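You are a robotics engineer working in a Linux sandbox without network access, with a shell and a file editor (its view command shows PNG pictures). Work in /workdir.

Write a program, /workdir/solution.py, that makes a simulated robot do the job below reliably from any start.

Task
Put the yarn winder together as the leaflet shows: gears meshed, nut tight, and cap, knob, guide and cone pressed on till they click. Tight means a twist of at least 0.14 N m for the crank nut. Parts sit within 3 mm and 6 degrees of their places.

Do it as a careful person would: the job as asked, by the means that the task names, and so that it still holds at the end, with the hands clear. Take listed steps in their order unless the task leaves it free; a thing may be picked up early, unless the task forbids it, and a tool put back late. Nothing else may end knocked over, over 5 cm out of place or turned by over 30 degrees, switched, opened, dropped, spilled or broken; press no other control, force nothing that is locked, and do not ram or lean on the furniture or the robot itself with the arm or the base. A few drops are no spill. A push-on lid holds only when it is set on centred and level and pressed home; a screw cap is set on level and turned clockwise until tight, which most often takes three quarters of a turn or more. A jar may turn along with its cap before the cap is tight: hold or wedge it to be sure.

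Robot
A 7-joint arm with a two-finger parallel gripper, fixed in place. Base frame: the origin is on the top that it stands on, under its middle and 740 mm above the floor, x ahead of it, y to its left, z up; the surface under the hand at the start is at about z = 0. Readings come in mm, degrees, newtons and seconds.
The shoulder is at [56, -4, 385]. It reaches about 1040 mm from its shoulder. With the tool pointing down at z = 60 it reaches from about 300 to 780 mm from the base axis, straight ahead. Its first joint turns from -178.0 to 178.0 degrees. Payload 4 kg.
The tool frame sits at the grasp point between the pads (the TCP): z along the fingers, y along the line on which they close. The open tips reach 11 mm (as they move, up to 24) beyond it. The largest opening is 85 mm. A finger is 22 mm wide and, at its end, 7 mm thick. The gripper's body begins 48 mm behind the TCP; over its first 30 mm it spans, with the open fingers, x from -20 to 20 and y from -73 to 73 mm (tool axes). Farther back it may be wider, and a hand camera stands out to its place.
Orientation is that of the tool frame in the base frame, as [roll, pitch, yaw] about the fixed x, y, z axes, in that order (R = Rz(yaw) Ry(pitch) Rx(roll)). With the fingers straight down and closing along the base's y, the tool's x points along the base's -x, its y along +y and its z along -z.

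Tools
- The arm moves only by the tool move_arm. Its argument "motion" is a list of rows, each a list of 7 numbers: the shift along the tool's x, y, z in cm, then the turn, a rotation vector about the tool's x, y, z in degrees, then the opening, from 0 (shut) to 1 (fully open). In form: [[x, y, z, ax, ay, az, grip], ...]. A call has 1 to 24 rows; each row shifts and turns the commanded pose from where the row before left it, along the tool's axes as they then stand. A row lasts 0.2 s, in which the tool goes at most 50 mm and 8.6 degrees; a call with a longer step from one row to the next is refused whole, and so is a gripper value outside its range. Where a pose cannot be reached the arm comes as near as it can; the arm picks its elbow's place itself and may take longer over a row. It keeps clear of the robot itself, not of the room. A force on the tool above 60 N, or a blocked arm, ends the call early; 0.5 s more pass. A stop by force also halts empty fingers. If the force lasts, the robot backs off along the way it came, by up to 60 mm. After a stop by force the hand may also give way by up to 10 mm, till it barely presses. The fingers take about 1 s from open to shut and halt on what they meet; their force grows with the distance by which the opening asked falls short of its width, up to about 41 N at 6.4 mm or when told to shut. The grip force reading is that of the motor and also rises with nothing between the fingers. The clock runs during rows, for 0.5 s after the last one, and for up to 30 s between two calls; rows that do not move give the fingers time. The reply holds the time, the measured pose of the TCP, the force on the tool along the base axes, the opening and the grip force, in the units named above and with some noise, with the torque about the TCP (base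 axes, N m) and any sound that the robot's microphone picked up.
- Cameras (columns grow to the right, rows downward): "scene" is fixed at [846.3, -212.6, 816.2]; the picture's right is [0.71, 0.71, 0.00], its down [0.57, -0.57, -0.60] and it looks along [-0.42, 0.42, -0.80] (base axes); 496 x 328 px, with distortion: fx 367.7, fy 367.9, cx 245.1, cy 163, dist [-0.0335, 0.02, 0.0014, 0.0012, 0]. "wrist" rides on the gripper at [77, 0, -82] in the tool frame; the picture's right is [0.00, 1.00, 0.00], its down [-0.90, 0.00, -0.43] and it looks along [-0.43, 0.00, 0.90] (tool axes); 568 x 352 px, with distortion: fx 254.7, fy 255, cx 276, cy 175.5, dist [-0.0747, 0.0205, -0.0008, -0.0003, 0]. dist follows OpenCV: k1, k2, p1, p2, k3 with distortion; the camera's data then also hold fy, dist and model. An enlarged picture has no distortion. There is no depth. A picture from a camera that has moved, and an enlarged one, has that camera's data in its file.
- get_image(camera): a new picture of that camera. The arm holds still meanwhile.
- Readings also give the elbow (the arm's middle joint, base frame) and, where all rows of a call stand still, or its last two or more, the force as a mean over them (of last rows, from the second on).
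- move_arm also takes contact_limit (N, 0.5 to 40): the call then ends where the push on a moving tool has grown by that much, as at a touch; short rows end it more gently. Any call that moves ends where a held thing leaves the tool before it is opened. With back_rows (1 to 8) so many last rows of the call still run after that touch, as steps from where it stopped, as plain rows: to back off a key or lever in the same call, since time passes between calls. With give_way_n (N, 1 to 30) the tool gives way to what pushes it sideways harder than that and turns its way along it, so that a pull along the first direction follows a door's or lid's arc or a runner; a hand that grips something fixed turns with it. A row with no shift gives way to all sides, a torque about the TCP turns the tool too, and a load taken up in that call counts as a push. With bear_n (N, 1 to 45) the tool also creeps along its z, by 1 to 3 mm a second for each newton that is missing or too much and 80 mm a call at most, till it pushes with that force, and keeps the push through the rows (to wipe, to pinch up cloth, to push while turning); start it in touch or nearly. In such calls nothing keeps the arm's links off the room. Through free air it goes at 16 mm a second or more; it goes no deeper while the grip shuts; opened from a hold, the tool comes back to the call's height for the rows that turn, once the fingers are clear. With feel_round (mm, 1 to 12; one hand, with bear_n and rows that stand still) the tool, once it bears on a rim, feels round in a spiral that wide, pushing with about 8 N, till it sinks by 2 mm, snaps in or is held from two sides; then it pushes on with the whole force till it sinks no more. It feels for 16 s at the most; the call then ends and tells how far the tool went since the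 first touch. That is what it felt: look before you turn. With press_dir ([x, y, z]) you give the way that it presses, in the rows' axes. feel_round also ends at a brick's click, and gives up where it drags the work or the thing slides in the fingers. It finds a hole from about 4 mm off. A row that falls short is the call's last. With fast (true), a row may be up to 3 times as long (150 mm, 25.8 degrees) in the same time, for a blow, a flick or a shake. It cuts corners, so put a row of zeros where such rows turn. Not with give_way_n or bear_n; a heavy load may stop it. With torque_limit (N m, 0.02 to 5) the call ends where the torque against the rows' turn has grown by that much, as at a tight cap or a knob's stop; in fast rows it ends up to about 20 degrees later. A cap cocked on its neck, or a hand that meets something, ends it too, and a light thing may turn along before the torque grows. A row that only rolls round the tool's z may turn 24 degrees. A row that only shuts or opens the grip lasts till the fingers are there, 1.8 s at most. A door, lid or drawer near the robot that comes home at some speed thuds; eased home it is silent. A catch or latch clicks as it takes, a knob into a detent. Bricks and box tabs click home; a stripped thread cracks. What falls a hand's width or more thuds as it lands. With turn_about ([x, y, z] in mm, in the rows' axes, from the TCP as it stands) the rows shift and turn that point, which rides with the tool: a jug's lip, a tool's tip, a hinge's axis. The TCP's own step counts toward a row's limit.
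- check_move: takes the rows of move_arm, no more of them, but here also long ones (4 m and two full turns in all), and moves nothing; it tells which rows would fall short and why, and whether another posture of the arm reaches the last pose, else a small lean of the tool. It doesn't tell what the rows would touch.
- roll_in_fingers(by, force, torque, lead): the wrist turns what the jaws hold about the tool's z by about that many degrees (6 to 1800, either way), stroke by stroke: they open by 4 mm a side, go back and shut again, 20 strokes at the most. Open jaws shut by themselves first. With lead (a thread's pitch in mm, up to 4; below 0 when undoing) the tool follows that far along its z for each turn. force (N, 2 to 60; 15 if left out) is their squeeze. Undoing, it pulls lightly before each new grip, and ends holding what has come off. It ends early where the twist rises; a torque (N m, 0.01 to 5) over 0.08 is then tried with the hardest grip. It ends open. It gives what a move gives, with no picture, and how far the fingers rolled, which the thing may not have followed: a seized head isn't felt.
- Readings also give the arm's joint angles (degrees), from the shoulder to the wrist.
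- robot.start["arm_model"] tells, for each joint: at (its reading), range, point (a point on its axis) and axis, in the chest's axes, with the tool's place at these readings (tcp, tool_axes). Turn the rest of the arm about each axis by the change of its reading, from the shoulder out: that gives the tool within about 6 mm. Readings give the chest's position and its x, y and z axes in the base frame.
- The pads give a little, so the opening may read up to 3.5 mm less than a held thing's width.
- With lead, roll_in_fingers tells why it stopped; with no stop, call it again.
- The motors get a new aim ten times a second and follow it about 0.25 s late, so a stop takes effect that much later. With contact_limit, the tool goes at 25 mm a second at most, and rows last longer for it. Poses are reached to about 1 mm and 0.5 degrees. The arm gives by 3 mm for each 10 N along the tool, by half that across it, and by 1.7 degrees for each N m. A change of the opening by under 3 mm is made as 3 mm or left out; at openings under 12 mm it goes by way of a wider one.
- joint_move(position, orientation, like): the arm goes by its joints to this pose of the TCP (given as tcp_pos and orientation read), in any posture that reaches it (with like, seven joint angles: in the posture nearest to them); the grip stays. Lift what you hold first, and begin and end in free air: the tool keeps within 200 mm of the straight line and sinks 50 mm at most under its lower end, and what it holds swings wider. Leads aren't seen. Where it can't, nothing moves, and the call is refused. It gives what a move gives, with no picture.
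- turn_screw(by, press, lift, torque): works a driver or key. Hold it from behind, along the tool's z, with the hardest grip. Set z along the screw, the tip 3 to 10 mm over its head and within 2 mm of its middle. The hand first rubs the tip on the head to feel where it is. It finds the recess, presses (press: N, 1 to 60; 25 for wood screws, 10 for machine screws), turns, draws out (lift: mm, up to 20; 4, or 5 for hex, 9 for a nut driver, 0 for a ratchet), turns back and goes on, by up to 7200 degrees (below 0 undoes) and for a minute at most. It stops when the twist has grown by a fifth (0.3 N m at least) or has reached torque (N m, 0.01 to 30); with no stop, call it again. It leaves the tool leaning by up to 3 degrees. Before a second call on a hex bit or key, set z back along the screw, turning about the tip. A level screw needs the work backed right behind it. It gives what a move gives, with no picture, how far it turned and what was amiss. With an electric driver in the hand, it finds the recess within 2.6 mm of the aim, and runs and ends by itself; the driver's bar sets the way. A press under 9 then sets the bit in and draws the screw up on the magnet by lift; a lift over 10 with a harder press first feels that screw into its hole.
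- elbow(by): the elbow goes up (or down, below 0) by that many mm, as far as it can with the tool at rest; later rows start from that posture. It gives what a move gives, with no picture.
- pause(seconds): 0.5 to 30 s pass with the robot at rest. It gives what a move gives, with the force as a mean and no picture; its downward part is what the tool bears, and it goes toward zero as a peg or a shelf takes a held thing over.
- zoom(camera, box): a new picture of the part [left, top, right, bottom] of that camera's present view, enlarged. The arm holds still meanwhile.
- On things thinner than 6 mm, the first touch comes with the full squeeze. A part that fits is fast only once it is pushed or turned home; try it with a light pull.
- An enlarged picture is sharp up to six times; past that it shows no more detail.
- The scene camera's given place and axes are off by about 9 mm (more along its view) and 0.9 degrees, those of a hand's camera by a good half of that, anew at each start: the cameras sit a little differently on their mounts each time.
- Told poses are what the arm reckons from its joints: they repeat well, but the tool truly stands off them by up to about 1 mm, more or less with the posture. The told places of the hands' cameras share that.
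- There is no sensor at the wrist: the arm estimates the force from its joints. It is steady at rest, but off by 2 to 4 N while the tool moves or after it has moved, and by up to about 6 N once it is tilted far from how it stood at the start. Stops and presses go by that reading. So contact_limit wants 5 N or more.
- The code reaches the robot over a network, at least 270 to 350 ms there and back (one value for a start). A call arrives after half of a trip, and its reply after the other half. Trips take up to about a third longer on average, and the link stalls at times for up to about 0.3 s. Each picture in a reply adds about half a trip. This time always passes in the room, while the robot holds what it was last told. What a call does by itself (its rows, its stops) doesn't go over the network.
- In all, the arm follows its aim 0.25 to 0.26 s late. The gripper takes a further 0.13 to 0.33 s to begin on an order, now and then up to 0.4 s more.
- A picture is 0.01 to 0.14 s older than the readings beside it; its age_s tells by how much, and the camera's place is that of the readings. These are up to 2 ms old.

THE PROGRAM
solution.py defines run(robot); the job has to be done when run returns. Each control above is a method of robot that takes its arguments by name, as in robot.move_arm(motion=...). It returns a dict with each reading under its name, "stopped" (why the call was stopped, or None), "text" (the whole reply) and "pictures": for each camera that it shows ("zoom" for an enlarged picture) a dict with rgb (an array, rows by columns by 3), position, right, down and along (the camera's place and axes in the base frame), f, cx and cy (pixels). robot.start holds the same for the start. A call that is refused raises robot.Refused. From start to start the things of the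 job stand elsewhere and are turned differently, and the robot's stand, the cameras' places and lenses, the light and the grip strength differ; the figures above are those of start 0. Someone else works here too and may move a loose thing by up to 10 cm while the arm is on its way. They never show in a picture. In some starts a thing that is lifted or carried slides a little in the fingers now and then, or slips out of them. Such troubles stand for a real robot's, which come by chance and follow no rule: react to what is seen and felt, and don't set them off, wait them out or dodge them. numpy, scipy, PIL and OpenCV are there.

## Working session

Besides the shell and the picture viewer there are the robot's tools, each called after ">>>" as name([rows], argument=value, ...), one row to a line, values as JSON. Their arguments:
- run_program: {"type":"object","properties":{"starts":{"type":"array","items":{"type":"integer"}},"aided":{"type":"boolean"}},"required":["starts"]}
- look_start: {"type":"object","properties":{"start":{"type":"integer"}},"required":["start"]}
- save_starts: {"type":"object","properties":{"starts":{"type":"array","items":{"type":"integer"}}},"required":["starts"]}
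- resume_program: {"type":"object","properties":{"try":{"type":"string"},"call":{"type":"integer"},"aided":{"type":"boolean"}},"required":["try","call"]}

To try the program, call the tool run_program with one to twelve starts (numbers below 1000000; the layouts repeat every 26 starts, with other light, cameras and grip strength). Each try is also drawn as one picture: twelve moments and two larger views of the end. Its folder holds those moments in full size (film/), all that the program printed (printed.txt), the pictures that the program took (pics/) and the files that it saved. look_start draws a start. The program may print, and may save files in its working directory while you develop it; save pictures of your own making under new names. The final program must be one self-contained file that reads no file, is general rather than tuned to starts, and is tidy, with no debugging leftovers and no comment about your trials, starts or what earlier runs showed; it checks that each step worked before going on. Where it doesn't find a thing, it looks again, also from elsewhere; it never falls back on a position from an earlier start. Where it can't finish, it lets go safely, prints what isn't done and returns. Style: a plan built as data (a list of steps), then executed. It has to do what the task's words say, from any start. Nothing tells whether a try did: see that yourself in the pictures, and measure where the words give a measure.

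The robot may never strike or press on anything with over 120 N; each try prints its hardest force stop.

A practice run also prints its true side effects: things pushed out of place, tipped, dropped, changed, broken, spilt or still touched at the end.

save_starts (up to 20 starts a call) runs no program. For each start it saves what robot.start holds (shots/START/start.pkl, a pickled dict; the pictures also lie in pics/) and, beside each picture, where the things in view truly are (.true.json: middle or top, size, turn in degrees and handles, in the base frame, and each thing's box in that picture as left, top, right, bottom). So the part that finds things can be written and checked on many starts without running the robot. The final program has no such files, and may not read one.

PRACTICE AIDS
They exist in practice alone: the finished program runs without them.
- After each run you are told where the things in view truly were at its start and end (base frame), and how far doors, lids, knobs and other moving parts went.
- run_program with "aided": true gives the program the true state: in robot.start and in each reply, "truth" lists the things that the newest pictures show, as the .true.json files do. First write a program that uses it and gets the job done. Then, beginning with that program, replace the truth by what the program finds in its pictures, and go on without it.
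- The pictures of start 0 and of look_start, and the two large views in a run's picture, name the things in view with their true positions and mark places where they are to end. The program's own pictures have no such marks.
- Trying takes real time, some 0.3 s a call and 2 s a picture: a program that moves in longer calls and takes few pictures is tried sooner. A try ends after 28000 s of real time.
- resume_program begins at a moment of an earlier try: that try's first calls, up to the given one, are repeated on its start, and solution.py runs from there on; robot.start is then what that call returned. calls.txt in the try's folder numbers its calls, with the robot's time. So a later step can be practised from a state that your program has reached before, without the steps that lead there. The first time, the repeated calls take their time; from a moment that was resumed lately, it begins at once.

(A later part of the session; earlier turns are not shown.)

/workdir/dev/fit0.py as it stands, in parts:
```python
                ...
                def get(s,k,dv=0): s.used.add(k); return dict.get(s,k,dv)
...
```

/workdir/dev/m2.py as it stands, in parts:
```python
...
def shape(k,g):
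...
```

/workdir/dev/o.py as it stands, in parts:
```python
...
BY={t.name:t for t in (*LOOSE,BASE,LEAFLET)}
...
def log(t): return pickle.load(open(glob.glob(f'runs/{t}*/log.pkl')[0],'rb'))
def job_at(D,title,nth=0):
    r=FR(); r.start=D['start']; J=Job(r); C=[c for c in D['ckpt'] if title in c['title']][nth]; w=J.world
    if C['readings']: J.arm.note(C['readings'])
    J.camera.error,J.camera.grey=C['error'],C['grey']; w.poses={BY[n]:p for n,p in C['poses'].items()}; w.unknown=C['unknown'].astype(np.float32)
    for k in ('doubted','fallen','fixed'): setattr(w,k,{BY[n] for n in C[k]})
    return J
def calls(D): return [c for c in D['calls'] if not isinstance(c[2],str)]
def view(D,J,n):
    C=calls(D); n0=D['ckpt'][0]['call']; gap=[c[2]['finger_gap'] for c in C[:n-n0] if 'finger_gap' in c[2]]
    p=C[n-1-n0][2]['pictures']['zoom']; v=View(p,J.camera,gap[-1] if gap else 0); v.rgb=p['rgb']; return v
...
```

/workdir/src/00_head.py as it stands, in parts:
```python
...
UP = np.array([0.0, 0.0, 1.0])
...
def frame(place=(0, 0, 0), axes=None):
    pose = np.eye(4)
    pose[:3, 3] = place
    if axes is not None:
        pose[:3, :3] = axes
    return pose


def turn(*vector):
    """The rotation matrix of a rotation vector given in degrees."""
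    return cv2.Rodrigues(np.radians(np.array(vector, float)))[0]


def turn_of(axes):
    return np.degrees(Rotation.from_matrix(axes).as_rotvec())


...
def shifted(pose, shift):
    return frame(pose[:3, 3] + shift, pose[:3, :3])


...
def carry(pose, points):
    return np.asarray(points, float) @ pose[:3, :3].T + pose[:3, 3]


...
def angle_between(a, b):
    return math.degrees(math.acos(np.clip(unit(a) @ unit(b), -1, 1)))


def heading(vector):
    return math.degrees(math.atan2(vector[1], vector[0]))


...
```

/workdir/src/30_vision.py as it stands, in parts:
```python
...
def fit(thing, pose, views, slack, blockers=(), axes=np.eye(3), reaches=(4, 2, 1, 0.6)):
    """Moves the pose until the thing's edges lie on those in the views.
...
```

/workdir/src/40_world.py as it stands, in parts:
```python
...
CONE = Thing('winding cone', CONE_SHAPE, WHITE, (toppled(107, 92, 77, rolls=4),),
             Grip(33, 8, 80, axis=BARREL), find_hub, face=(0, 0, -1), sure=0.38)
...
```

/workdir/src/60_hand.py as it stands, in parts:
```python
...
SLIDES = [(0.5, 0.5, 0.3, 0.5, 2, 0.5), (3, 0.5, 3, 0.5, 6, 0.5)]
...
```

View /workdir/out/a.png

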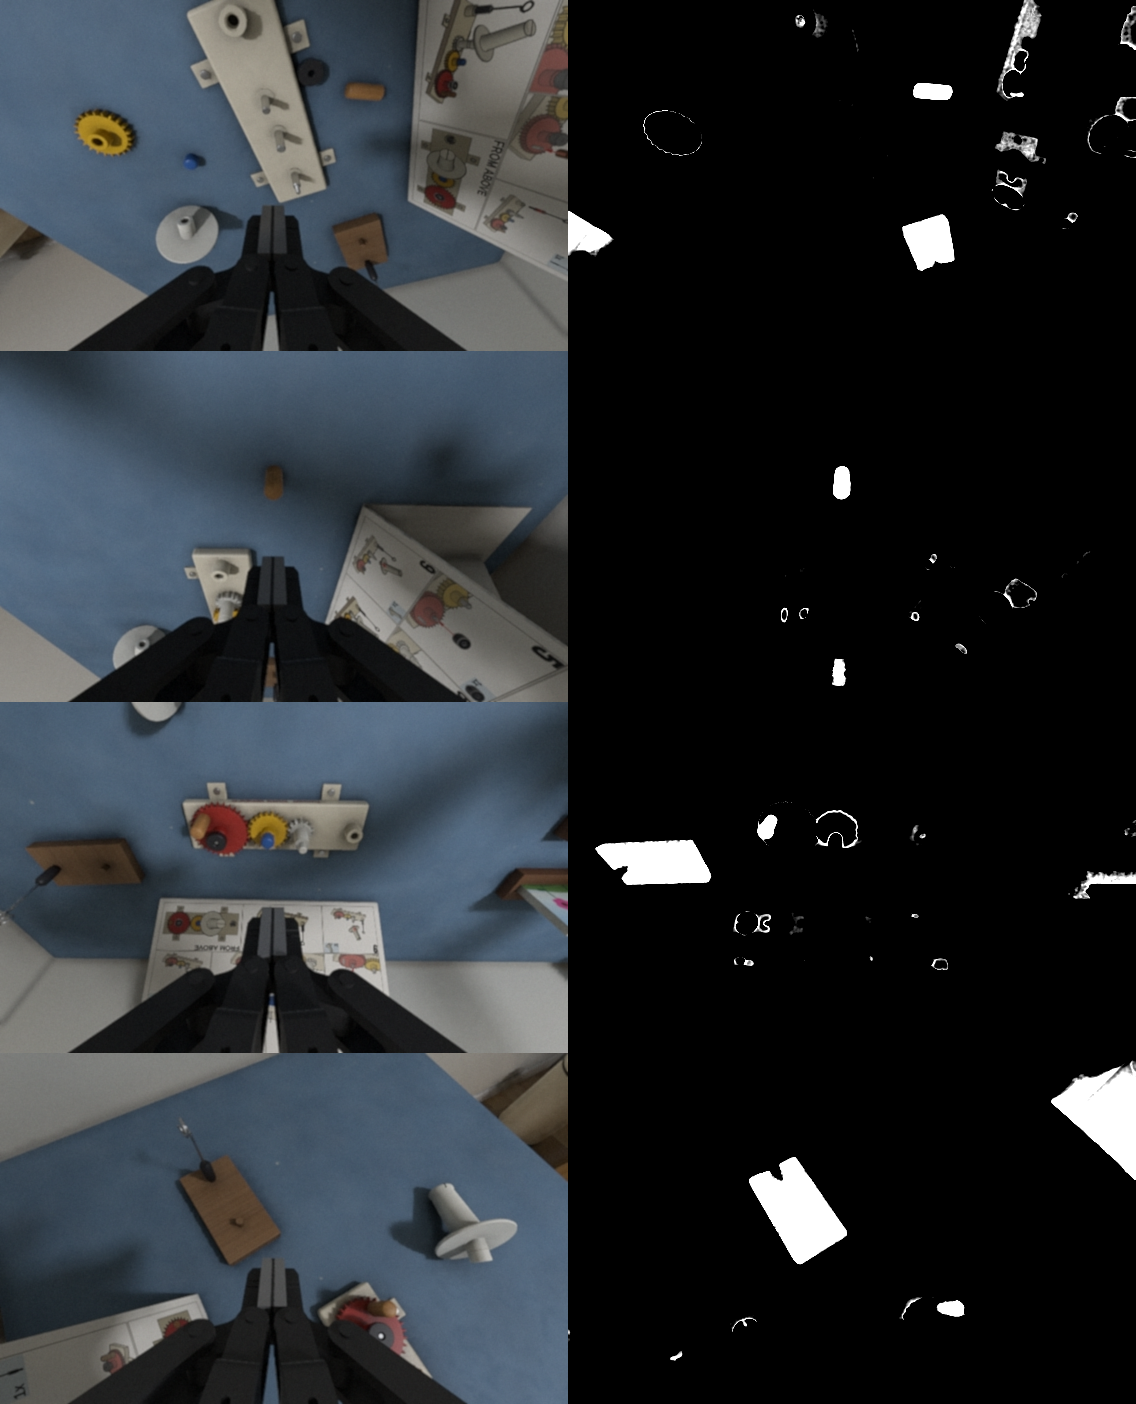

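```bash
cd /workdir && cat > dev/h1.py <<'E'
# in-hand fits: null distribution and simulated slides
import sys; sys.path.insert(0,'dev')
exec(open('dev/o.py').read())
def inhand(r):
    D=log(r); J=job_at(D,'',-1); C=calls(D); n0=D['ckpt'][0]['call']
    for n,nm,pose,score,err in D['fits']:
        prev=[c[2] for c in C[:n-n0] if 'grip_force' in c[2]][-1]
        if prev['grip_force']>20 and prev['finger_gap']>10:
            t=[t for t in C[n-n0-1][2].get('truth',[]) if t['name']==nm]
            if t: yield n,BY[nm],pose,view(D,J,n),t[0],prev
if __name__=='__main__':
  for r in sys.argv[1:]:
    for n,th,pose,v,t,prev in inhand(r):
        ax=v.tool[:3,:3]; mid=carry(pose,th.shape.middle)
        if t['tilt']<3: p0=frame(axes=turn(0,0,heading(pose[:3,0]))); p0=shifted(p0,np.array(t['centre'])+(.6,.3,0)-carry(p0,th.shape.middle)) if th is not CONE else pose
        else: p0=pose
        out=[]
        for d,a in (((0,0,0),0),((3,0,0),0),((0,0,3),0),((0,0,0),8)):
            piv=carry(v.tool,UP*15); p=frame(piv+ax@d,turn(*ax[:,1]*a))@shifted(p0,-piv)
            F=[fit(th,p,[v],s,(),ax) for s in SLIDES]
            e=[(carry(f.pose,th.shape.middle)-carry(p0,th.shape.middle))@ax for f in F]; rot=[turn_of(f.pose[:3,:3]@p0[:3,:3].T)@ax[:,1] for f in F]
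            out.append(f'{F[0].score:.2f}/{F[1].score:.2f} '+' '.join(f'({x[0]:4.1f},{x[2]:4.1f},{q:3.0f})' for x,q in zip(e,rot)))
        print(r[4:],n,th.name[-5:],f"sl{angle_between(-ax[:,2],p0[:3,2]):3.0f} G{prev['grip_force']:.0f}",' | '.join(out))
E
OMP_NUM_THREADS=1 python3 dev/h1.py 021_start5 020_start2 019 018 021_start4
```

```text
start5 63  gear sl  0 G34 0.35/0.35 ( 0.3, 0.1, -1) (-0.4, 1.1, -0) | 0.26/0.35 ( 2.5,-0.2,  2) ( 0.6, 0.1, -0) | 0.34/0.36 (-0.8, 2.8,  2) (-1.0, 2.1,  0) | 0.17/0.30 ( 0.2, 0.2,  6) (-0.5, 1.8,  1)
start5 84  gear sl  0 G34 0.61/0.57 ( 0.5, 0.1,  0) (-1.4, 2.4,  0) | 0.32/0.39 ( 2.7,-0.1, -3) ( 4.3,-1.9, -4) | 0.48/0.61 (-0.7, 2.8, -1) ( 0.4, 0.3,  0) | 0.50/0.61 ( 1.4,-0.0,  5) ( 0.6, 0.1,  1)
start5 117  gear sl  0 G34 0.44/0.45 (-0.0,-0.0,  1) ( 0.6,-0.7,  2) | 0.31/0.31 ( 2.6,-0.1, -2) ( 2.1, 0.8, -3) | 0.29/0.43 (-0.6, 2.8, -1) ( 0.3,-0.1,  1) | 0.39/0.46 ( 1.1, 0.0,  7) ( 0.6,-0.8,  2)
start5 138 k nut sl 18 G34 0.55/0.65 (-0.1,-0.0, -0) (-3.2, 1.9,-11) | 0.26/0.48 ( 2.8,-0.0,  0) ( 0.5,-0.8, -3) | 0.30/0.58 (-0.8, 2.8,  2) (-1.7, 1.5, -3) | 0.37/0.51 ( 0.7, 0.4,  8) (-0.9, 0.9,  3)
start5 140 k nut sl 29 G33 0.69/0.69 ( 0.0, 0.0, -0) (-0.5, 0.8, -0) | 0.44/0.68 ( 1.6,-0.4,  2) ( 0.4,-0.3, -2) | 0.42/0.70 (-1.2, 2.7,  1) (-0.7, 0.9, -1) | 0.52/0.61 ( 0.8, 0.8,  8) ( 1.5,-0.7,  6)
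start5 177 e cap sl 18 G34 0.29/0.51 (-0.1,-0.0,  0) (-0.7, 0.0,-12) | 0.22/0.36 ( 3.0,-0.0,  0) ( 0.9, 0.7, -1) | 0.34/0.47 (-0.2, 2.9,  0) (-1.4, 3.5,  1) | 0.33/0.30 ( 1.1, 0.1,  8) ( 0.4, 0.1,  6)
start5 206  knob sl 63 G34 0.55/0.70 ( 0.3, 0.1,  1) ( 1.0, 0.6, -0) | 0.49/0.71 ( 2.7,-0.1, -1) ( 1.8,-0.4,  0) | 0.61/0.66 (-0.5, 2.8, -1) (-0.2, 2.2, -1) | 0.41/0.70 ( 1.9, 1.3,  7) ( 1.5,-0.0,  0)
start5 229  knob sl  0 G34 0.70/0.78 ( 0.4, 0.1, -1) (-1.0, 1.8,  1) | 0.37/0.69 ( 2.8,-0.0,  0) ( 0.3, 0.2, -1) | 0.54/0.79 (-0.7, 2.9, -2) (-2.1, 3.1,  2) | 0.33/0.79 (-0.7,-0.1,  6) (-1.9, 2.8,  2)
start5 254 guide sl 36 G34 0.42/0.41 (-0.4,-0.1,  0) (-1.0,-0.3, -1) | 0.21/0.28 ( 2.8,-0.1,  3) ( 0.7, 0.1,  2) | 0.23/0.23 (-0.2, 3.0, -1) (-0.1, 2.8, -1) | 0.16/0.24 (-2.7,-2.0,  8) (-1.5,-1.8,  4)
start5 283  cone sl 52 G33 0.49/0.49 ( 0.0,-0.0, -1) ( 0.0,-0.1, -1) | 0.34/0.48 ( 2.4,-0.1,  0) ( 0.0, 0.2, -1) | 0.38/0.48 (-0.3, 2.7, -2) (-0.0, 0.2, -0) | 0.31/0.44 (-1.3,-0.7,  3) ( 0.1,-0.4,  1)
start2 64  cone sl107 G33 0.42/0.42 (-0.1,-0.1, -1) (-0.1,-0.3, -1) | 0.33/0.45 ( 2.2,-0.0,  0) ( 1.6,-1.0, -3) | 0.41/0.44 (-0.6, 2.9,  1) ( 1.5,-0.9, -3) | 0.40/0.45 (-0.6, 1.5,  4) ( 0.3,-0.4,  1)
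start2 84  gear sl  0 G34 0.42/0.42 (-0.0, 0.0, -1) (-0.6, 0.7, -1) | 0.30/0.40 ( 2.4,-0.2,  3) ( 0.4, 0.2,  1) | 0.36/0.42 (-0.9, 2.7,  3) (-0.8, 1.1, -0) | 0.37/0.30 ( 0.7, 0.3,  2) (-2.1, 3.5,  7)
start2 105  gear sl  0 G34 0.59/0.62 ( 0.2,-0.0,  0) ( 0.9,-0.9,  1) | 0.33/0.36 ( 2.4,-0.1, -3) ( 1.6, 0.2, -3) | 0.43/0.62 (-0.8, 2.8,  1) ( 0.7,-0.7,  1) | 0.53/0.54 ( 1.0,-0.2,  7) ( 0.7,-0.1,  6)
start2 126  gear sl  0 G34 0.56/0.56 ( 0.4, 0.1,  1) ( 0.4, 0.3,  1) | 0.42/0.55 ( 1.6,-0.3, -0) ( 0.8, 0.1,  0) | 0.43/0.55 (-0.8, 2.7, -1) ( 0.4, 0.3,  1) | 0.45/0.55 ( 1.3, 0.0,  6) ( 0.5, 0.2,  1)
start2 147 k nut sl  0 G34 0.57/0.56 ( 0.2, 0.1, -0) (-0.5, 0.9, -1) | 0.30/0.56 ( 1.9,-0.3,  3) ( 1.3,-1.1,  1) | 0.34/0.56 (-0.8, 2.8,  2) (-1.8, 2.3, -2) | 0.41/0.52 ( 0.6, 0.0,  6) (-0.4, 0.4,  3)
start2 179 e cap sl  0 G34 0.28/0.42 ( 0.1, 0.0,  0) ( 0.3, 1.2, -1) | 0.23/0.39 ( 2.9,-0.0,  0) ( 1.8,-0.4, -1) | 0.26/0.45 (-0.1, 3.0, -0) (-1.4, 3.1, -1) | 0.37/0.39 ( 0.6, 0.2,  8) ( 0.5, 0.6,  8)
start2 206  knob sl 54 G33 0.45/0.60 ( 0.8, 0.2, -0) ( 1.3, 0.3, -1) | 0.48/0.61 ( 2.4,-0.1,  0) ( 2.0,-0.7, -1) | 0.58/0.60 (-0.4, 2.9, -2) (-0.3, 2.6, -2) | 0.31/0.61 ( 1.8, 0.3,  6) ( 1.9,-0.5, -1)
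start2 232 guide sl 36 G34 0.38/0.35 (-0.1,-0.0,  1) (-0.4, 0.0,  2) | 0.26/0.26 ( 2.7,-0.1,  1) ( 2.1, 0.1,  2) | 0.24/0.24 (-0.1, 3.0,  1) (-0.9, 2.5,  3) | 0.16/0.18 (-3.0,-1.8,  6) (-3.4,-1.8,  5)
start2 260 guide sl 44 G34 0.36/0.35 ( 0.1, 0.0,  1) (-0.0, 0.6,  1) | 0.29/0.29 ( 2.8,-0.0, -0) ( 2.5, 0.0, -0) | 0.26/0.31 (-0.0, 3.0, -0) (-1.1, 2.8, -1) | 0.45/0.43 (-1.1,-2.3,  8) (-1.2,-2.5,  8)
start2 279 guide sl 74 G34 0.35/0.35 ( 0.1, 0.0, -1) ( 0.1, 0.6, -2) | 0.26/0.33 ( 2.8,-0.1, -1) ( 2.1,-0.2, -3) | 0.35/0.34 (-0.4, 2.9, -4) (-1.0, 3.4, -4) | 0.29/0.32 (-0.2,-3.7,  7) ( 1.5,-4.4,  4)
start2 302 guide sl 54 G34 0.49/0.53 ( 0.5, 0.1,  3) (-0.1, 1.7,  2) | 0.43/0.51 ( 2.8,-0.0,  1) ( 0.5, 0.4,  2) | 0.54/0.54 (-0.6, 2.9,  2) (-0.6, 2.7,  2) | 0.47/0.48 (-1.6,-3.7,  8) (-1.6,-0.4,  5)Traceback (most recent call last):
  File "/workdir/dev/h1.py", line 13, in <module>
    for n,th,pose,v,t,prev in inhand(r):
                              ~~~~~~^^^
  File "/workdir/dev/h1.py", line 5, in inhand
    D=log(r); J=job_at(D,'',-1); C=calls(D); n0=D['ckpt'][0]['call']
                ~~~~~~^^^^^^^^^
  File "<string>", line 11, in job_at
  File "<string>", line 1519, in __init__
  File "<string>", line 1330, in __init__
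  File "<string>", line 592, in __init__
KeyError: 'wrist'
```

```bash
cd /workdir && ls && wc -l src/* && cat src/00_head.py src/10_shapes.py src/20_arm.py
```

```text
__pycache__
dev
out
pics
runs
shots
solution.py
src
start0
  100 src/00_head.py
  242 src/10_shapes.py
  134 src/20_arm.py
  266 src/30_vision.py
  363 src/40_world.py
  210 src/50_plan.py
  176 src/60_hand.py
  267 src/70_job.py
 1758 total
"""Puts the yarn winder together as its leaflet shows.

The hand camera surveys the table and is calibrated on the winder's base. Each part is then found
by its colour, measured by fitting its outline, taken with a grasp that is planned clear of
everything else, and fitted by feel. Lengths are in mm, angles in degrees and forces in N; a pose
is a 4 x 4 matrix in the robot's base frame.
"""
import contextlib
import functools
import itertools
import math
from dataclasses import dataclass, field, replace

import cv2
import numpy as np
from scipy import fft, ndimage, optimize
from scipy.spatial.transform import Rotation

UP = np.array([0.0, 0.0, 1.0])


class Setback(Exception):
    """Something did not go as planned; the step may be tried again."""


# ------------------------------------------------------------------------------------- geometry

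def frame(place=(0, 0, 0), axes=None):
    pose = np.eye(4)
    pose[:3, 3] = place
    if axes is not None:
        pose[:3, :3] = axes
    return pose


def turn(*vector):
    """The rotation matrix of a rotation vector given in degrees."""
    return cv2.Rodrigues(np.radians(np.array(vector, float)))[0]


def turn_of(axes):
    return np.degrees(Rotation.from_matrix(axes).as_rotvec())


def spun(pose, angle):
    """The pose turned about its own z."""
    return pose @ frame(axes=turn(0, 0, angle))


def shifted(pose, shift):
    return frame(pose[:3, 3] + shift, pose[:3, :3])


def inverse(pose):
    return frame(-pose[:3, 3] @ pose[:3, :3], pose[:3, :3].T)


def carry(pose, points):
    return np.asarray(points, float) @ pose[:3, :3].T + pose[:3, 3]


def unit(vectors):
    return vectors / (np.linalg.norm(vectors, axis=-1, keepdims=True) + 1e-12)


def length(vector):
    return float(np.linalg.norm(vector))


def angle_between(a, b):
    return math.degrees(math.acos(np.clip(unit(a) @ unit(b), -1, 1)))


def heading(vector):
    return math.degrees(math.atan2(vector[1], vector[0]))


def wrapped(angle):
    return (angle + 180) % 360 - 180


def pointing(yaw, tilt):
    """Axes whose z leans by `tilt` from the vertical towards the heading `yaw`."""
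    return turn(0, 0, yaw) @ turn(0, tilt, 0)


def circle(count):
    angles = np.arange(count) * 2 * np.pi / count
    return np.c_[np.cos(angles), np.sin(angles), np.zeros(count)]


def line(start, end, step=30.0, swing=8.0):
    """Poses from `start` (left out) straight to `end`, at most `step` mm and `swing` deg apart."""
    shift = end[:3, 3] - start[:3, 3]
    twist = turn_of(start[:3, :3].T @ end[:3, :3])
    count = max(1, math.ceil(max(length(shift) / step, length(twist) / swing)))
    return [frame(start[:3, 3] + shift * t, start[:3, :3] @ turn(*twist * t))
            for t in np.arange(1, count + 1) / count]


# --------------------------------------------------------------------------------------- shapes

class Solid:
    """A box, or a cylinder about its z: what clearances and lines of sight are reckoned with."""

    def __init__(self, pose, half, is_round=False):
        self.pose, self.half, self.is_round = pose, np.array(half, float), is_round
        self.back = inverse(pose)
        rim = circle(16) if is_round else np.array([[1, 1, 0], [-1, 1, 0], [-1, -1, 0], [1, -1, 0]])
        self.corners = carry(pose, np.vstack([rim - UP, rim + UP]) * self.half)

    def moved(self, pose):
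        return Solid(pose @ self.pose, self.half, self.is_round)

    def distance(self, points):
        local = np.abs(carry(self.back, points))
        if self.is_round:
            over = np.stack([np.hypot(local[..., 0], local[..., 1]) - self.half[0],
                             local[..., 2] - self.half[2]], -1)
        else:
            over = local - self.half
        return np.linalg.norm(np.maximum(over, 0), axis=-1) + np.minimum(over.max(-1), 0)

    def hides(self, points, eye):
        """Whether the solid stands between each point and the eye."""
        origin = carry(self.back, eye)
        rays = carry(self.back, points) - origin + 1e-9
        ends = np.stack([(-self.half - origin) / rays, (self.half - origin) / rays])
        enter, leave = ends.min(0).max(-1), ends.max(0).min(-1)
        if self.is_round:
            a, b = (rays[:, :2] ** 2).sum(1), rays[:, :2] @ origin[:2]
            root = np.sqrt(np.maximum(b * b - a * (origin[:2] @ origin[:2] - self.half[0] ** 2), 0))
            enter, leave = np.maximum(enter, (-b - root) / a), np.minimum(leave, (root - b) / a)
        return np.maximum(enter, 0) < np.minimum(leave, 1 - 1.5 / np.linalg.norm(rays, axis=1))

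    def surface(self, step):
        spans = [np.linspace(-h, h, math.ceil(2 * h / step) + 1) for h in self.half]
        if self.is_round:
            radius, top = self.half[0], self.half[2]
            rings = [(radius, z) for z in spans[2]]
            rings += [(r, z) for r in np.arange(radius - step, 0, -step) for z in (-top, top)]
            local = np.vstack([circle(math.ceil(6.3 * r / step) + 2) * r + UP * z for r, z in rings])
        else:
            local = np.stack(np.meshgrid(*spans), -1).reshape(-1, 3)
            local = local[(np.abs(local) > self.half - 1e-6).any(1)]
        return carry(self.pose, local)


def box(xs, ys, zs, pose=frame()):
    spans = np.array([xs, ys, zs], float)
    return Solid(pose @ frame(spans.mean(1)), np.abs(spans[:, 1] - spans[:, 0]) / 2)


def drum(radius, low, high, pose=frame()):
    return Solid(pose @ frame(UP * (low + high) / 2), (radius, radius, (high - low) / 2), True)


class Lathe:
    """A turned form. Its profile lists (radius, height): outwards, up the side, and inwards."""

    def __init__(self, profile, pose=frame(), lowest_edge=-1.0):
        self.profile, self.pose, self.back = np.array(profile, float), pose, inverse(pose)
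        self.steps = np.diff(self.profile, axis=0)
        normals = unit(self.steps[:, ::-1] * (1, -1))
        points, tangents, sides, marks = [], [], [], []
        for i, (radius, z) in enumerate(self.profile[1:-1]):
            if z >= lowest_edge:
                rim = circle(int(np.clip(3.2 * radius, 14, 64)))
                points.append(rim * radius + UP * z)
                tangents.append(np.cross(UP, rim))
                sides.append(np.stack([rim * n[0] + UP * n[1] for n in normals[i:i + 2]], 1))
                marks.append(np.full(len(rim), normals[i] @ normals[i + 1] < 0.8))
        self.rims = [np.concatenate(part) for part in (points, tangents, sides, marks)]
        self.walls = np.array([(*(start + step * t), step[0] / step[1])
                               for start, step in zip(self.profile, self.steps)
                               if step[1] > 1.4 and start[1] >= lowest_edge
                               for t in (np.arange(0.5, step[1] / 2.2) * 2.2 / step[1])]).reshape(-1, 3)

    def edges(self, eye):
        """Points, tangents and outward normals (zero at a crease) of the edges that face the eye."""
        eye = carry(self.back, eye)
        points, tangents, outward = facing_edges(*self.rims, eye)
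        radius, z, slope = self.walls.T
        cosine = (radius + slope * (eye[2] - z)) / (math.hypot(eye[0], eye[1]) + 1e-9)
        seen = np.abs(cosine) < 1
        for side in (-1, 1):
            angle = math.atan2(eye[1], eye[0]) + side * np.arccos(cosine[seen])
            out = np.c_[np.cos(angle), np.sin(angle), 0 * angle]
            points = np.vstack([points, out * radius[seen, None] + UP * z[seen, None]])
            tangents = np.vstack([tangents, out * slope[seen, None] + UP])
            outward = np.vstack([outward, out])
        axes = self.pose[:3, :3].T
        return carry(self.pose, points), tangents @ axes, outward @ axes

    def contains(self, points):
        local = carry(self.back, points)
        radius, z = np.hypot(local[..., 0], local[..., 1]), local[..., 2]
        inside = np.zeros(z.shape, bool)
        for (r0, z0), (dr, dz) in zip(self.profile, self.steps):
            if dz:
                inside ^= ((z0 > z) != (z0 + dz > z)) & (radius + 0.15 * np.sign(dz) < r0 + (z - z0) * dr / dz)
        return inside


class Slab:
    """A box whose straight edges are fitted, apart from those that lie on the table."""

    def __init__(self, solid, step=6.0):
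        self.solid = solid
        rows = []
        for along, a, b in ((0, 1, 2), (1, 0, 2), (2, 0, 1)):
            for side_a, side_b in itertools.product((-1, 1), (1,) if along < 2 else (-1, 1)):
                normals = np.eye(3)[[a, b]] * [[side_a], [side_b]]
                for t in np.arange(step / 2 - solid.half[along], solid.half[along] - 2, step):
                    rows.append((normals.sum(0) * solid.half + np.eye(3)[along] * t, np.eye(3)[along], normals))
        points, tangents, sides = map(np.array, zip(*rows))
        axes = solid.pose[:3, :3].T
        self.rims = carry(solid.pose, points), tangents @ axes, sides @ axes, np.zeros(len(rows), bool)

    def edges(self, eye):
        return facing_edges(*self.rims, eye)

    def contains(self, points):
        return self.solid.distance(points) < -0.2


def facing_edges(points, tangents, sides, creased, eye):
    facing = np.einsum('nsk,nk->ns', sides, eye - points) > 0
    outline = facing[:, 0] != facing[:, 1]
    seen = outline | (facing[:, 0] & creased)
    return points[seen], tangents[seen], (unit(sides.sum(1)) * outline[:, None])[seen]


class Shape:
    """A rigid thing: exact `forms` for fitting its edges, and `solids` for its bulk."""

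    def __init__(self, forms, solids, step=3.0):
        self.forms, self.solids = forms, solids
        self.bulk = sorted((solid for solid in solids if solid.half[:2].min() > 4.8), key=lambda solid: -solid.half.prod())
        self.cloud = np.vstack([solid.surface(step) for solid in solids])
        self.middle = (self.cloud.min(0) + self.cloud.max(0)) / 2
        self.radius = np.linalg.norm(self.cloud - self.middle, axis=1).max()

    def edges(self, eye):
        """The edges that the shape does not hide itself: points, tangents, outward normals."""
        points, tangents, outward = map(np.vstack, zip(*(form.edges(eye) for form in self.forms)))
        reach = np.cumsum(np.linspace(0.8, 3.0, 40))
        rays = points[:, None] + unit(eye - points)[:, None] * reach[reach < 2 * self.radius, None]
        seen = ~np.any([form.contains(rays).any(1) for form in self.forms], axis=0)
        return points[seen], tangents[seen], outward[seen]


def rounded_top(radius, top, rounding):
    return [(radius - rounding * (1 - math.cos(a)), top - rounding * (1 - math.sin(a)))
            for a in np.radians([0, 30, 60, 90])] + [(0, top)]


def bore_mouth(radius, depth):
    return [(0, depth), (radius, depth), (radius, 1.1), (radius + 1.1, 0)]


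def pin(radius, low, top):
    return [(radius, low), (radius, top - 1.1), (radius - 1.1, top), (0, top)]


def wheel(root, hub, *extras):
    profile = [(5.15, 0), (root, 0), (root, 10), (hub, 10), (hub, 24), (6.2, 24), (5.15, 22.9), (5.15, 0)]
    return Shape([Lathe(profile, lowest_edge=8)], [drum(root + 4.6, 0, 10), drum(hub, 10, 24), *extras])


def at_x(x):
    return frame((x, 0, 0))


# The base's frame lies on the table under the idler's axle; its x points to the crank's axle.
SOCKET, SPINDLE, AXLE, CRANK = at_x(-120.4), at_x(-45.4), at_x(0), at_x(67.8)
WASHER = [(0, 16), (10, 16), (10, 18)]
PLATE = box((-136, 115.5), (-36.2, 36.2), (0, 15.6))
TABS = [box((x - 12, x + 12), (side * 36, side * 59.5), (0, 3)) for x in (-84.5, 70) for side in (-1, 1)]
BASE_SHAPE = Shape(
    [Lathe(WASHER + pin(4, 18, 50), SPINDLE), Lathe(WASHER + pin(5, 18, 52.5), AXLE),
     Lathe(WASHER + [(5, 18), (5, 42)] + pin(2.95, 42, 56), CRANK),
     Lathe([(0, 16), (10.9, 16), (10.9, 36), (6.2, 36), (4.7, 34.5), (4.7, 18), (0, 18)], SOCKET), Slab(PLATE)],
    [PLATE, *TABS, drum(4, 16, 50, SPINDLE), drum(5, 16, 52.5, AXLE), drum(5, 16, 42, CRANK),
     drum(3, 42, 56, CRANK), drum(11, 16, 36, SOCKET)], step=4)

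LANDMARKS = np.vstack([PLATE.corners[4:], [(-120.4, 0, 36), (-45.4, 0, 50), (0, 0, 52.5), (67.8, 0, 56)]])

BLOCK_BODY = box((-75, 75), (-40, 40), (0, 20))
BLOCK_HOLES = [frame((x, 0, 4)) for x in (-49.5, 49.5)]
BLOCK_SHAPE = Shape([Slab(BLOCK_BODY)], [BLOCK_BODY, drum(5, 20, 33, at_x(-35)), drum(5, 20, 33, at_x(35))], step=4)

# The leaflet's frame lies under the middle of its lower edge; it leans back towards +y.
LEAFLET_SHAPE = Shape([], [box((-212, 212), (0, 297), (-3, 0), frame(axes=turn(63.5, 0, 0))),
                           box((-212, 212), (0, 195), (0, 3)), box((-212, 212), (135, 195), (0, 265))], step=6)

CRANK_PIN = frame((28, 0, 10))
BARREL = frame((0, 0, 24), turn(0, 22, 0))
EYELET = np.array([(8.8 * math.sin(a), 0.9 * a, 119.9 - 8.8 * math.cos(a)) for a in np.linspace(0, 8, 40)])

SMALL_GEAR_SHAPE = Shape(
    [Lathe([(0, 0), (14.9, 0), (14.9, 10), (9.5, 10), (9.5, 40)] + pin(5, 40, 54), lowest_edge=8)],
    [drum(19.5, 0, 10), drum(9.5, 10, 40), drum(5, 40, 54)])
IDLER_SHAPE = wheel(24.9, 9.5)
CRANK_GEAR_SHAPE = wheel(37.2, 10.8, drum(3.5, 0, 16, CRANK_PIN))
PIN_SHAPE = Shape([Lathe([(0, 0)] + pin(3.35, 0, 16))], [drum(3.4, 0, 16)])
NUT_SHAPE = Shape([Lathe([(3.2, 0), (12.8, 0), (12.8, 14.5), (3.2, 14.5), (3.2, 0)])], [drum(13, 0, 15)])
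CAP_SHAPE = Shape([Lathe(bore_mouth(5, 10) + [(9, 0)] + rounded_top(9, 15, 2.8))], [drum(9, 0, 15)])
KNOB_SHAPE = Shape([Lathe(bore_mouth(3.7, 15) + [(8.45, 0)] + rounded_top(8.45, 40, 3.8))], [drum(8.5, 0, 40)])
GUIDE_SHAPE = Shape(
    [Lathe([(0, 0), (3.4, 0), (4.5, 1.1), (4.5, 16), (8, 16), (8, 49), (3.5, 55), (1.7, 55), (1.7, 109), (0, 109)])],
    [drum(4.5, 0, 16), drum(8, 16, 53), drum(1.8, 53, 109), box((-11, 11), (-1, 8), (109, 131))])
CONE_SHAPE = Shape(
    [Lathe([(0, 0), (41.8, 0), (41.8, 4.1), (17.8, 4.1), (14.6, 83), (16, 84), (16, 88), (14, 90), (0, 90)], BARREL),
     Lathe(bore_mouth(5.2, 13) + [(10.45, 0), (10.45, 28), (0, 28)])],
    [drum(42, 0, 4, BARREL), drum(17.3, 4, 44, BARREL), drum(15.8, 44, 90, BARREL), drum(10.5, 0, 24)])

STAND = Shape([], [box((-110, 130), (-170, 190), (0, 102)), drum(55, 0, 440, at_x(60)),
                   drum(30, 0, 900, frame((-70, 160, 0)))], step=6)


def fingertip(gap):
    """How far the fingertips reach beyond the TCP at this opening."""
    return 11 + 0.95 * (math.sqrt(57.1 ** 2 - (gap / 2 - 5) ** 2) - 43)


def fingers(gap):
    """The fingers at this opening, in the tool's frame; the first four solids are their tips."""
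    half, tip = gap / 2, fingertip(gap)
    link = frame((0, half + 25, tip - 51), turn(-140 - 1.1 * half, 0, 0))
    finger = [box((-11, 11), (half, half + 7.5), (tip - 38, tip)),
              box((-11, 11), (half, half + 12.5), (tip - 42, tip - 6)),
              box((-19, 19), (half + 2, half + 16), (-70, tip - 39)),
              box((-14, 14), (half + 2, half + 30), (tip - 60, tip - 42)),
              box((-14, 14), (-8, 8), (-6, 55), link)]
    both = [solid.moved(spun(frame(), angle)) for solid in finger for angle in (0, 180)]
    return both + [box((-20, 20), (-62, 62), (-95, -60))]


WRIST = [drum(40, -110, -64), drum(47, -345, -100), box((-68, -35), (-22, 22), (-135, -75)),
         box((-17, 17), (-25, 25), (-38, 2), frame((77, 0, -82), turn(0, -25.5, 0))),
         box((30, 80), (-15, 15), (-135, -98)), box((30, 85), (-50, 50), (-195, -135))]


# ------------------------------------------------------------------------------------------ arm

SHOULDER = np.array([60.0, 0.0, 384.8])
UPPER_ARM, FOREARM, HAND = 420.7, 314.3, 309.5
JOINT_RANGES = np.array([(-120, 120), (0, 115), (-90, 90), (14, 143), (-175, 175), (-113, 113), (-170, 170)])
DOWN = np.diag([1.0, -1.0, -1.0])
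WIDEST = 85.0
GIVE = np.array([0.15, 0.15, 0.3])


def joints_for(poses):
    """Joint angles that put the tool at each pose with the elbow up and the third joint at zero."""
    poses = np.reshape(poses, (-1, 4, 4))
    wrist = poses[:, :3, 3] - HAND * poses[:, :3, 2] - SHOULDER
    bend = np.arccos(np.clip(((wrist ** 2).sum(1) - UPPER_ARM ** 2 - FOREARM ** 2)
                             / (2 * UPPER_ARM * FOREARM), -1, 1))
    swing = np.arctan2(wrist[:, 1], wrist[:, 0])
    lean = (np.arctan2(np.hypot(wrist[:, 0], wrist[:, 1]), wrist[:, 2])
            - np.arctan2(FOREARM * np.sin(bend), UPPER_ARM + FOREARM * np.cos(bend)))
    forearm = Rotation.from_euler('ZY', np.c_[swing, lean + bend])
    along = forearm.apply(poses[:, :3, 2], inverse=True)
    roll = np.arctan(-along[:, 1] / (along[:, 0] + 1e-9)) * (np.abs(along[:, 1]) > 0.02)
    pitch = np.arctan2(along[:, 0] * np.cos(roll) - along[:, 1] * np.sin(roll), along[:, 2])
    across = (forearm * Rotation.from_euler('ZY', np.c_[-roll, pitch])).apply(poses[:, :3, 0], inverse=True)
    return np.degrees(np.c_[swing, lean, 0 * lean, bend, roll, pitch, np.arctan2(across[:, 1], -across[:, 0])])


def poses_at(joints):
    """The tool's pose for each row of joint angles."""
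    swing, lean, twist, bend, roll, pitch, spin = np.radians(np.reshape(joints, (-1, 7))).T
    upper = Rotation.from_euler('ZYZ', np.c_[swing, lean, -twist])
    forearm = upper * Rotation.from_euler('YZ', np.c_[bend, -roll])
    poses = np.tile(np.eye(4), (len(swing), 1, 1))
    poses[:, :3, :3] = (forearm * Rotation.from_euler('YZ', np.c_[pitch, np.pi - spin])).as_matrix()
    poses[:, :3, 3] = SHOULDER + upper.apply(UP * UPPER_ARM) + forearm.apply(UP * FOREARM) + HAND * poses[:, :3, 2]
    return poses


def leeway(joints):
    """For each row of joint angles, how far it stays from the limits; below 0 is out of reach."""
    return np.minimum(joints - JOINT_RANGES[:, 0], JOINT_RANGES[:, 1] - joints).min(-1)


class Arm:
    """The robot's controls in terms of poses. `pose` is where the tool is, `aim` where it is told to be."""

    def __init__(self, robot):
        self.robot = robot
        self.clicks = 0
        self.note(robot.start)
        self.aim, self.opening = self.pose, min(self.gap, WIDEST)

    def note(self, reply):
        self.pose = frame(reply['tcp_pos'], Rotation.from_euler('xyz', reply['orientation'], degrees=True).as_matrix())
        self.gap, self.joints = reply['finger_gap'], np.array(reply['joint angles'])
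        self.force, self.text = np.array(reply['force']), reply['text']
        self.clicks += sum(row.startswith('heard') and ('snap' in row or 'click' in row)
                           for row in self.text.splitlines())

    def call(self, control, **arguments):
        try:
            reply = getattr(self.robot, control)(**arguments)
        except self.robot.Refused as refusal:
            raise Setback(f'{control} was refused: {refusal}') from None
        if 'tcp_pos' in reply:
            self.note(reply)
        return reply

    def give(self, force):
        """How far the tool gives way to the force."""
        axes = self.pose[:3, :3]
        return axes @ (GIVE * (force @ axes))

    def follow(self, poses, rest=1, **options):
        """Moves through the poses and rests for some rows. Tells whether something stopped it."""
        poses = np.array([*poses, *[[self.aim, *poses][-1]] * rest])
        for some in np.array_split(poses, math.ceil(len(poses) / 24)):
            steps = [inverse(before) @ after for before, after in zip([self.aim, *some], some)]
            rows = [np.r_[step[:3, 3] / 10, turn_of(step[:3, :3]), self.opening / WIDEST].tolist() for step in steps]
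            stopped = self.call('move_arm', motion=rows, **options)['stopped']
            fell_short = 'out of reach' in self.text
            if stopped or fell_short:
                self.aim = self.pose
                if fell_short:
                    self.swing(self.pose, self.joints)
                return True
            self.aim = some[-1]
        return False

    def go(self, *poses):
        """Goes straight to each of the poses in turn. Tells whether something stopped it."""
        return self.follow([between for a, b in zip([self.aim, *poses], poses) for between in line(a, b)])

    def slide(self, shift, step=30.0, rest=1):
        """Shifts the aim by at most `step` mm a row. Tells whether something stopped it."""
        return self.follow(line(self.aim, shifted(self.aim, shift), step), rest)

    def feel(self, pose, force, step=2.5):
        """Goes slowly towards the pose. Tells whether it ended at a touch."""
        start = self.aim
        touched = self.follow(line(start, pose, step, 3.0), rest=0, contact_limit=force)
        if touched:
            way = unit((pose - start)[:3, 3])
            self.aim = shifted(start, way * (way @ (self.pose - start)[:3, 3]))
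        return touched

    def bear(self, force, idle):
        """Shifts the aim so that the hand presses straight down with the force; `idle` is the reading in free air."""
        self.slide(self.give(self.force - idle - UP * force), 1.5, rest=2)

    def creep(self, poses, force, idle, **options):
        """Moves through the poses while it creeps down to keep up the force."""
        stopped = self.follow(poses, rest=3, bear_n=force, press_dir=(-self.aim[2, :3]).tolist(), **options)
        self.aim = self.pose if stopped else shifted(self.pose, -self.give(self.force - idle))

    def screw(self, angle, twist, pitch):
        """Turns what stands between the fingers by up to the angle. Tells whether the twist was reached."""
        self.call('roll_in_fingers', by=angle, force=30, torque=twist, lead=pitch)
        self.aim, self.opening = self.pose, self.gap
        return 'twist' in self.text

    def jaws(self, opening):
        self.opening = float(min(opening, WIDEST))
        self.follow([])

    def swing(self, pose, joints):
        """Goes by the joints to the pose, in this posture. Tells whether something stopped it."""
        angles = Rotation.from_matrix(pose[:3, :3]).as_euler('xyz', degrees=True)
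        stopped = self.call('joint_move', position=pose[:3, 3].tolist(), orientation=angles.tolist(),
                            like=joints.tolist())['stopped']
        self.aim = self.pose if stopped else pose
        return bool(stopped)
```

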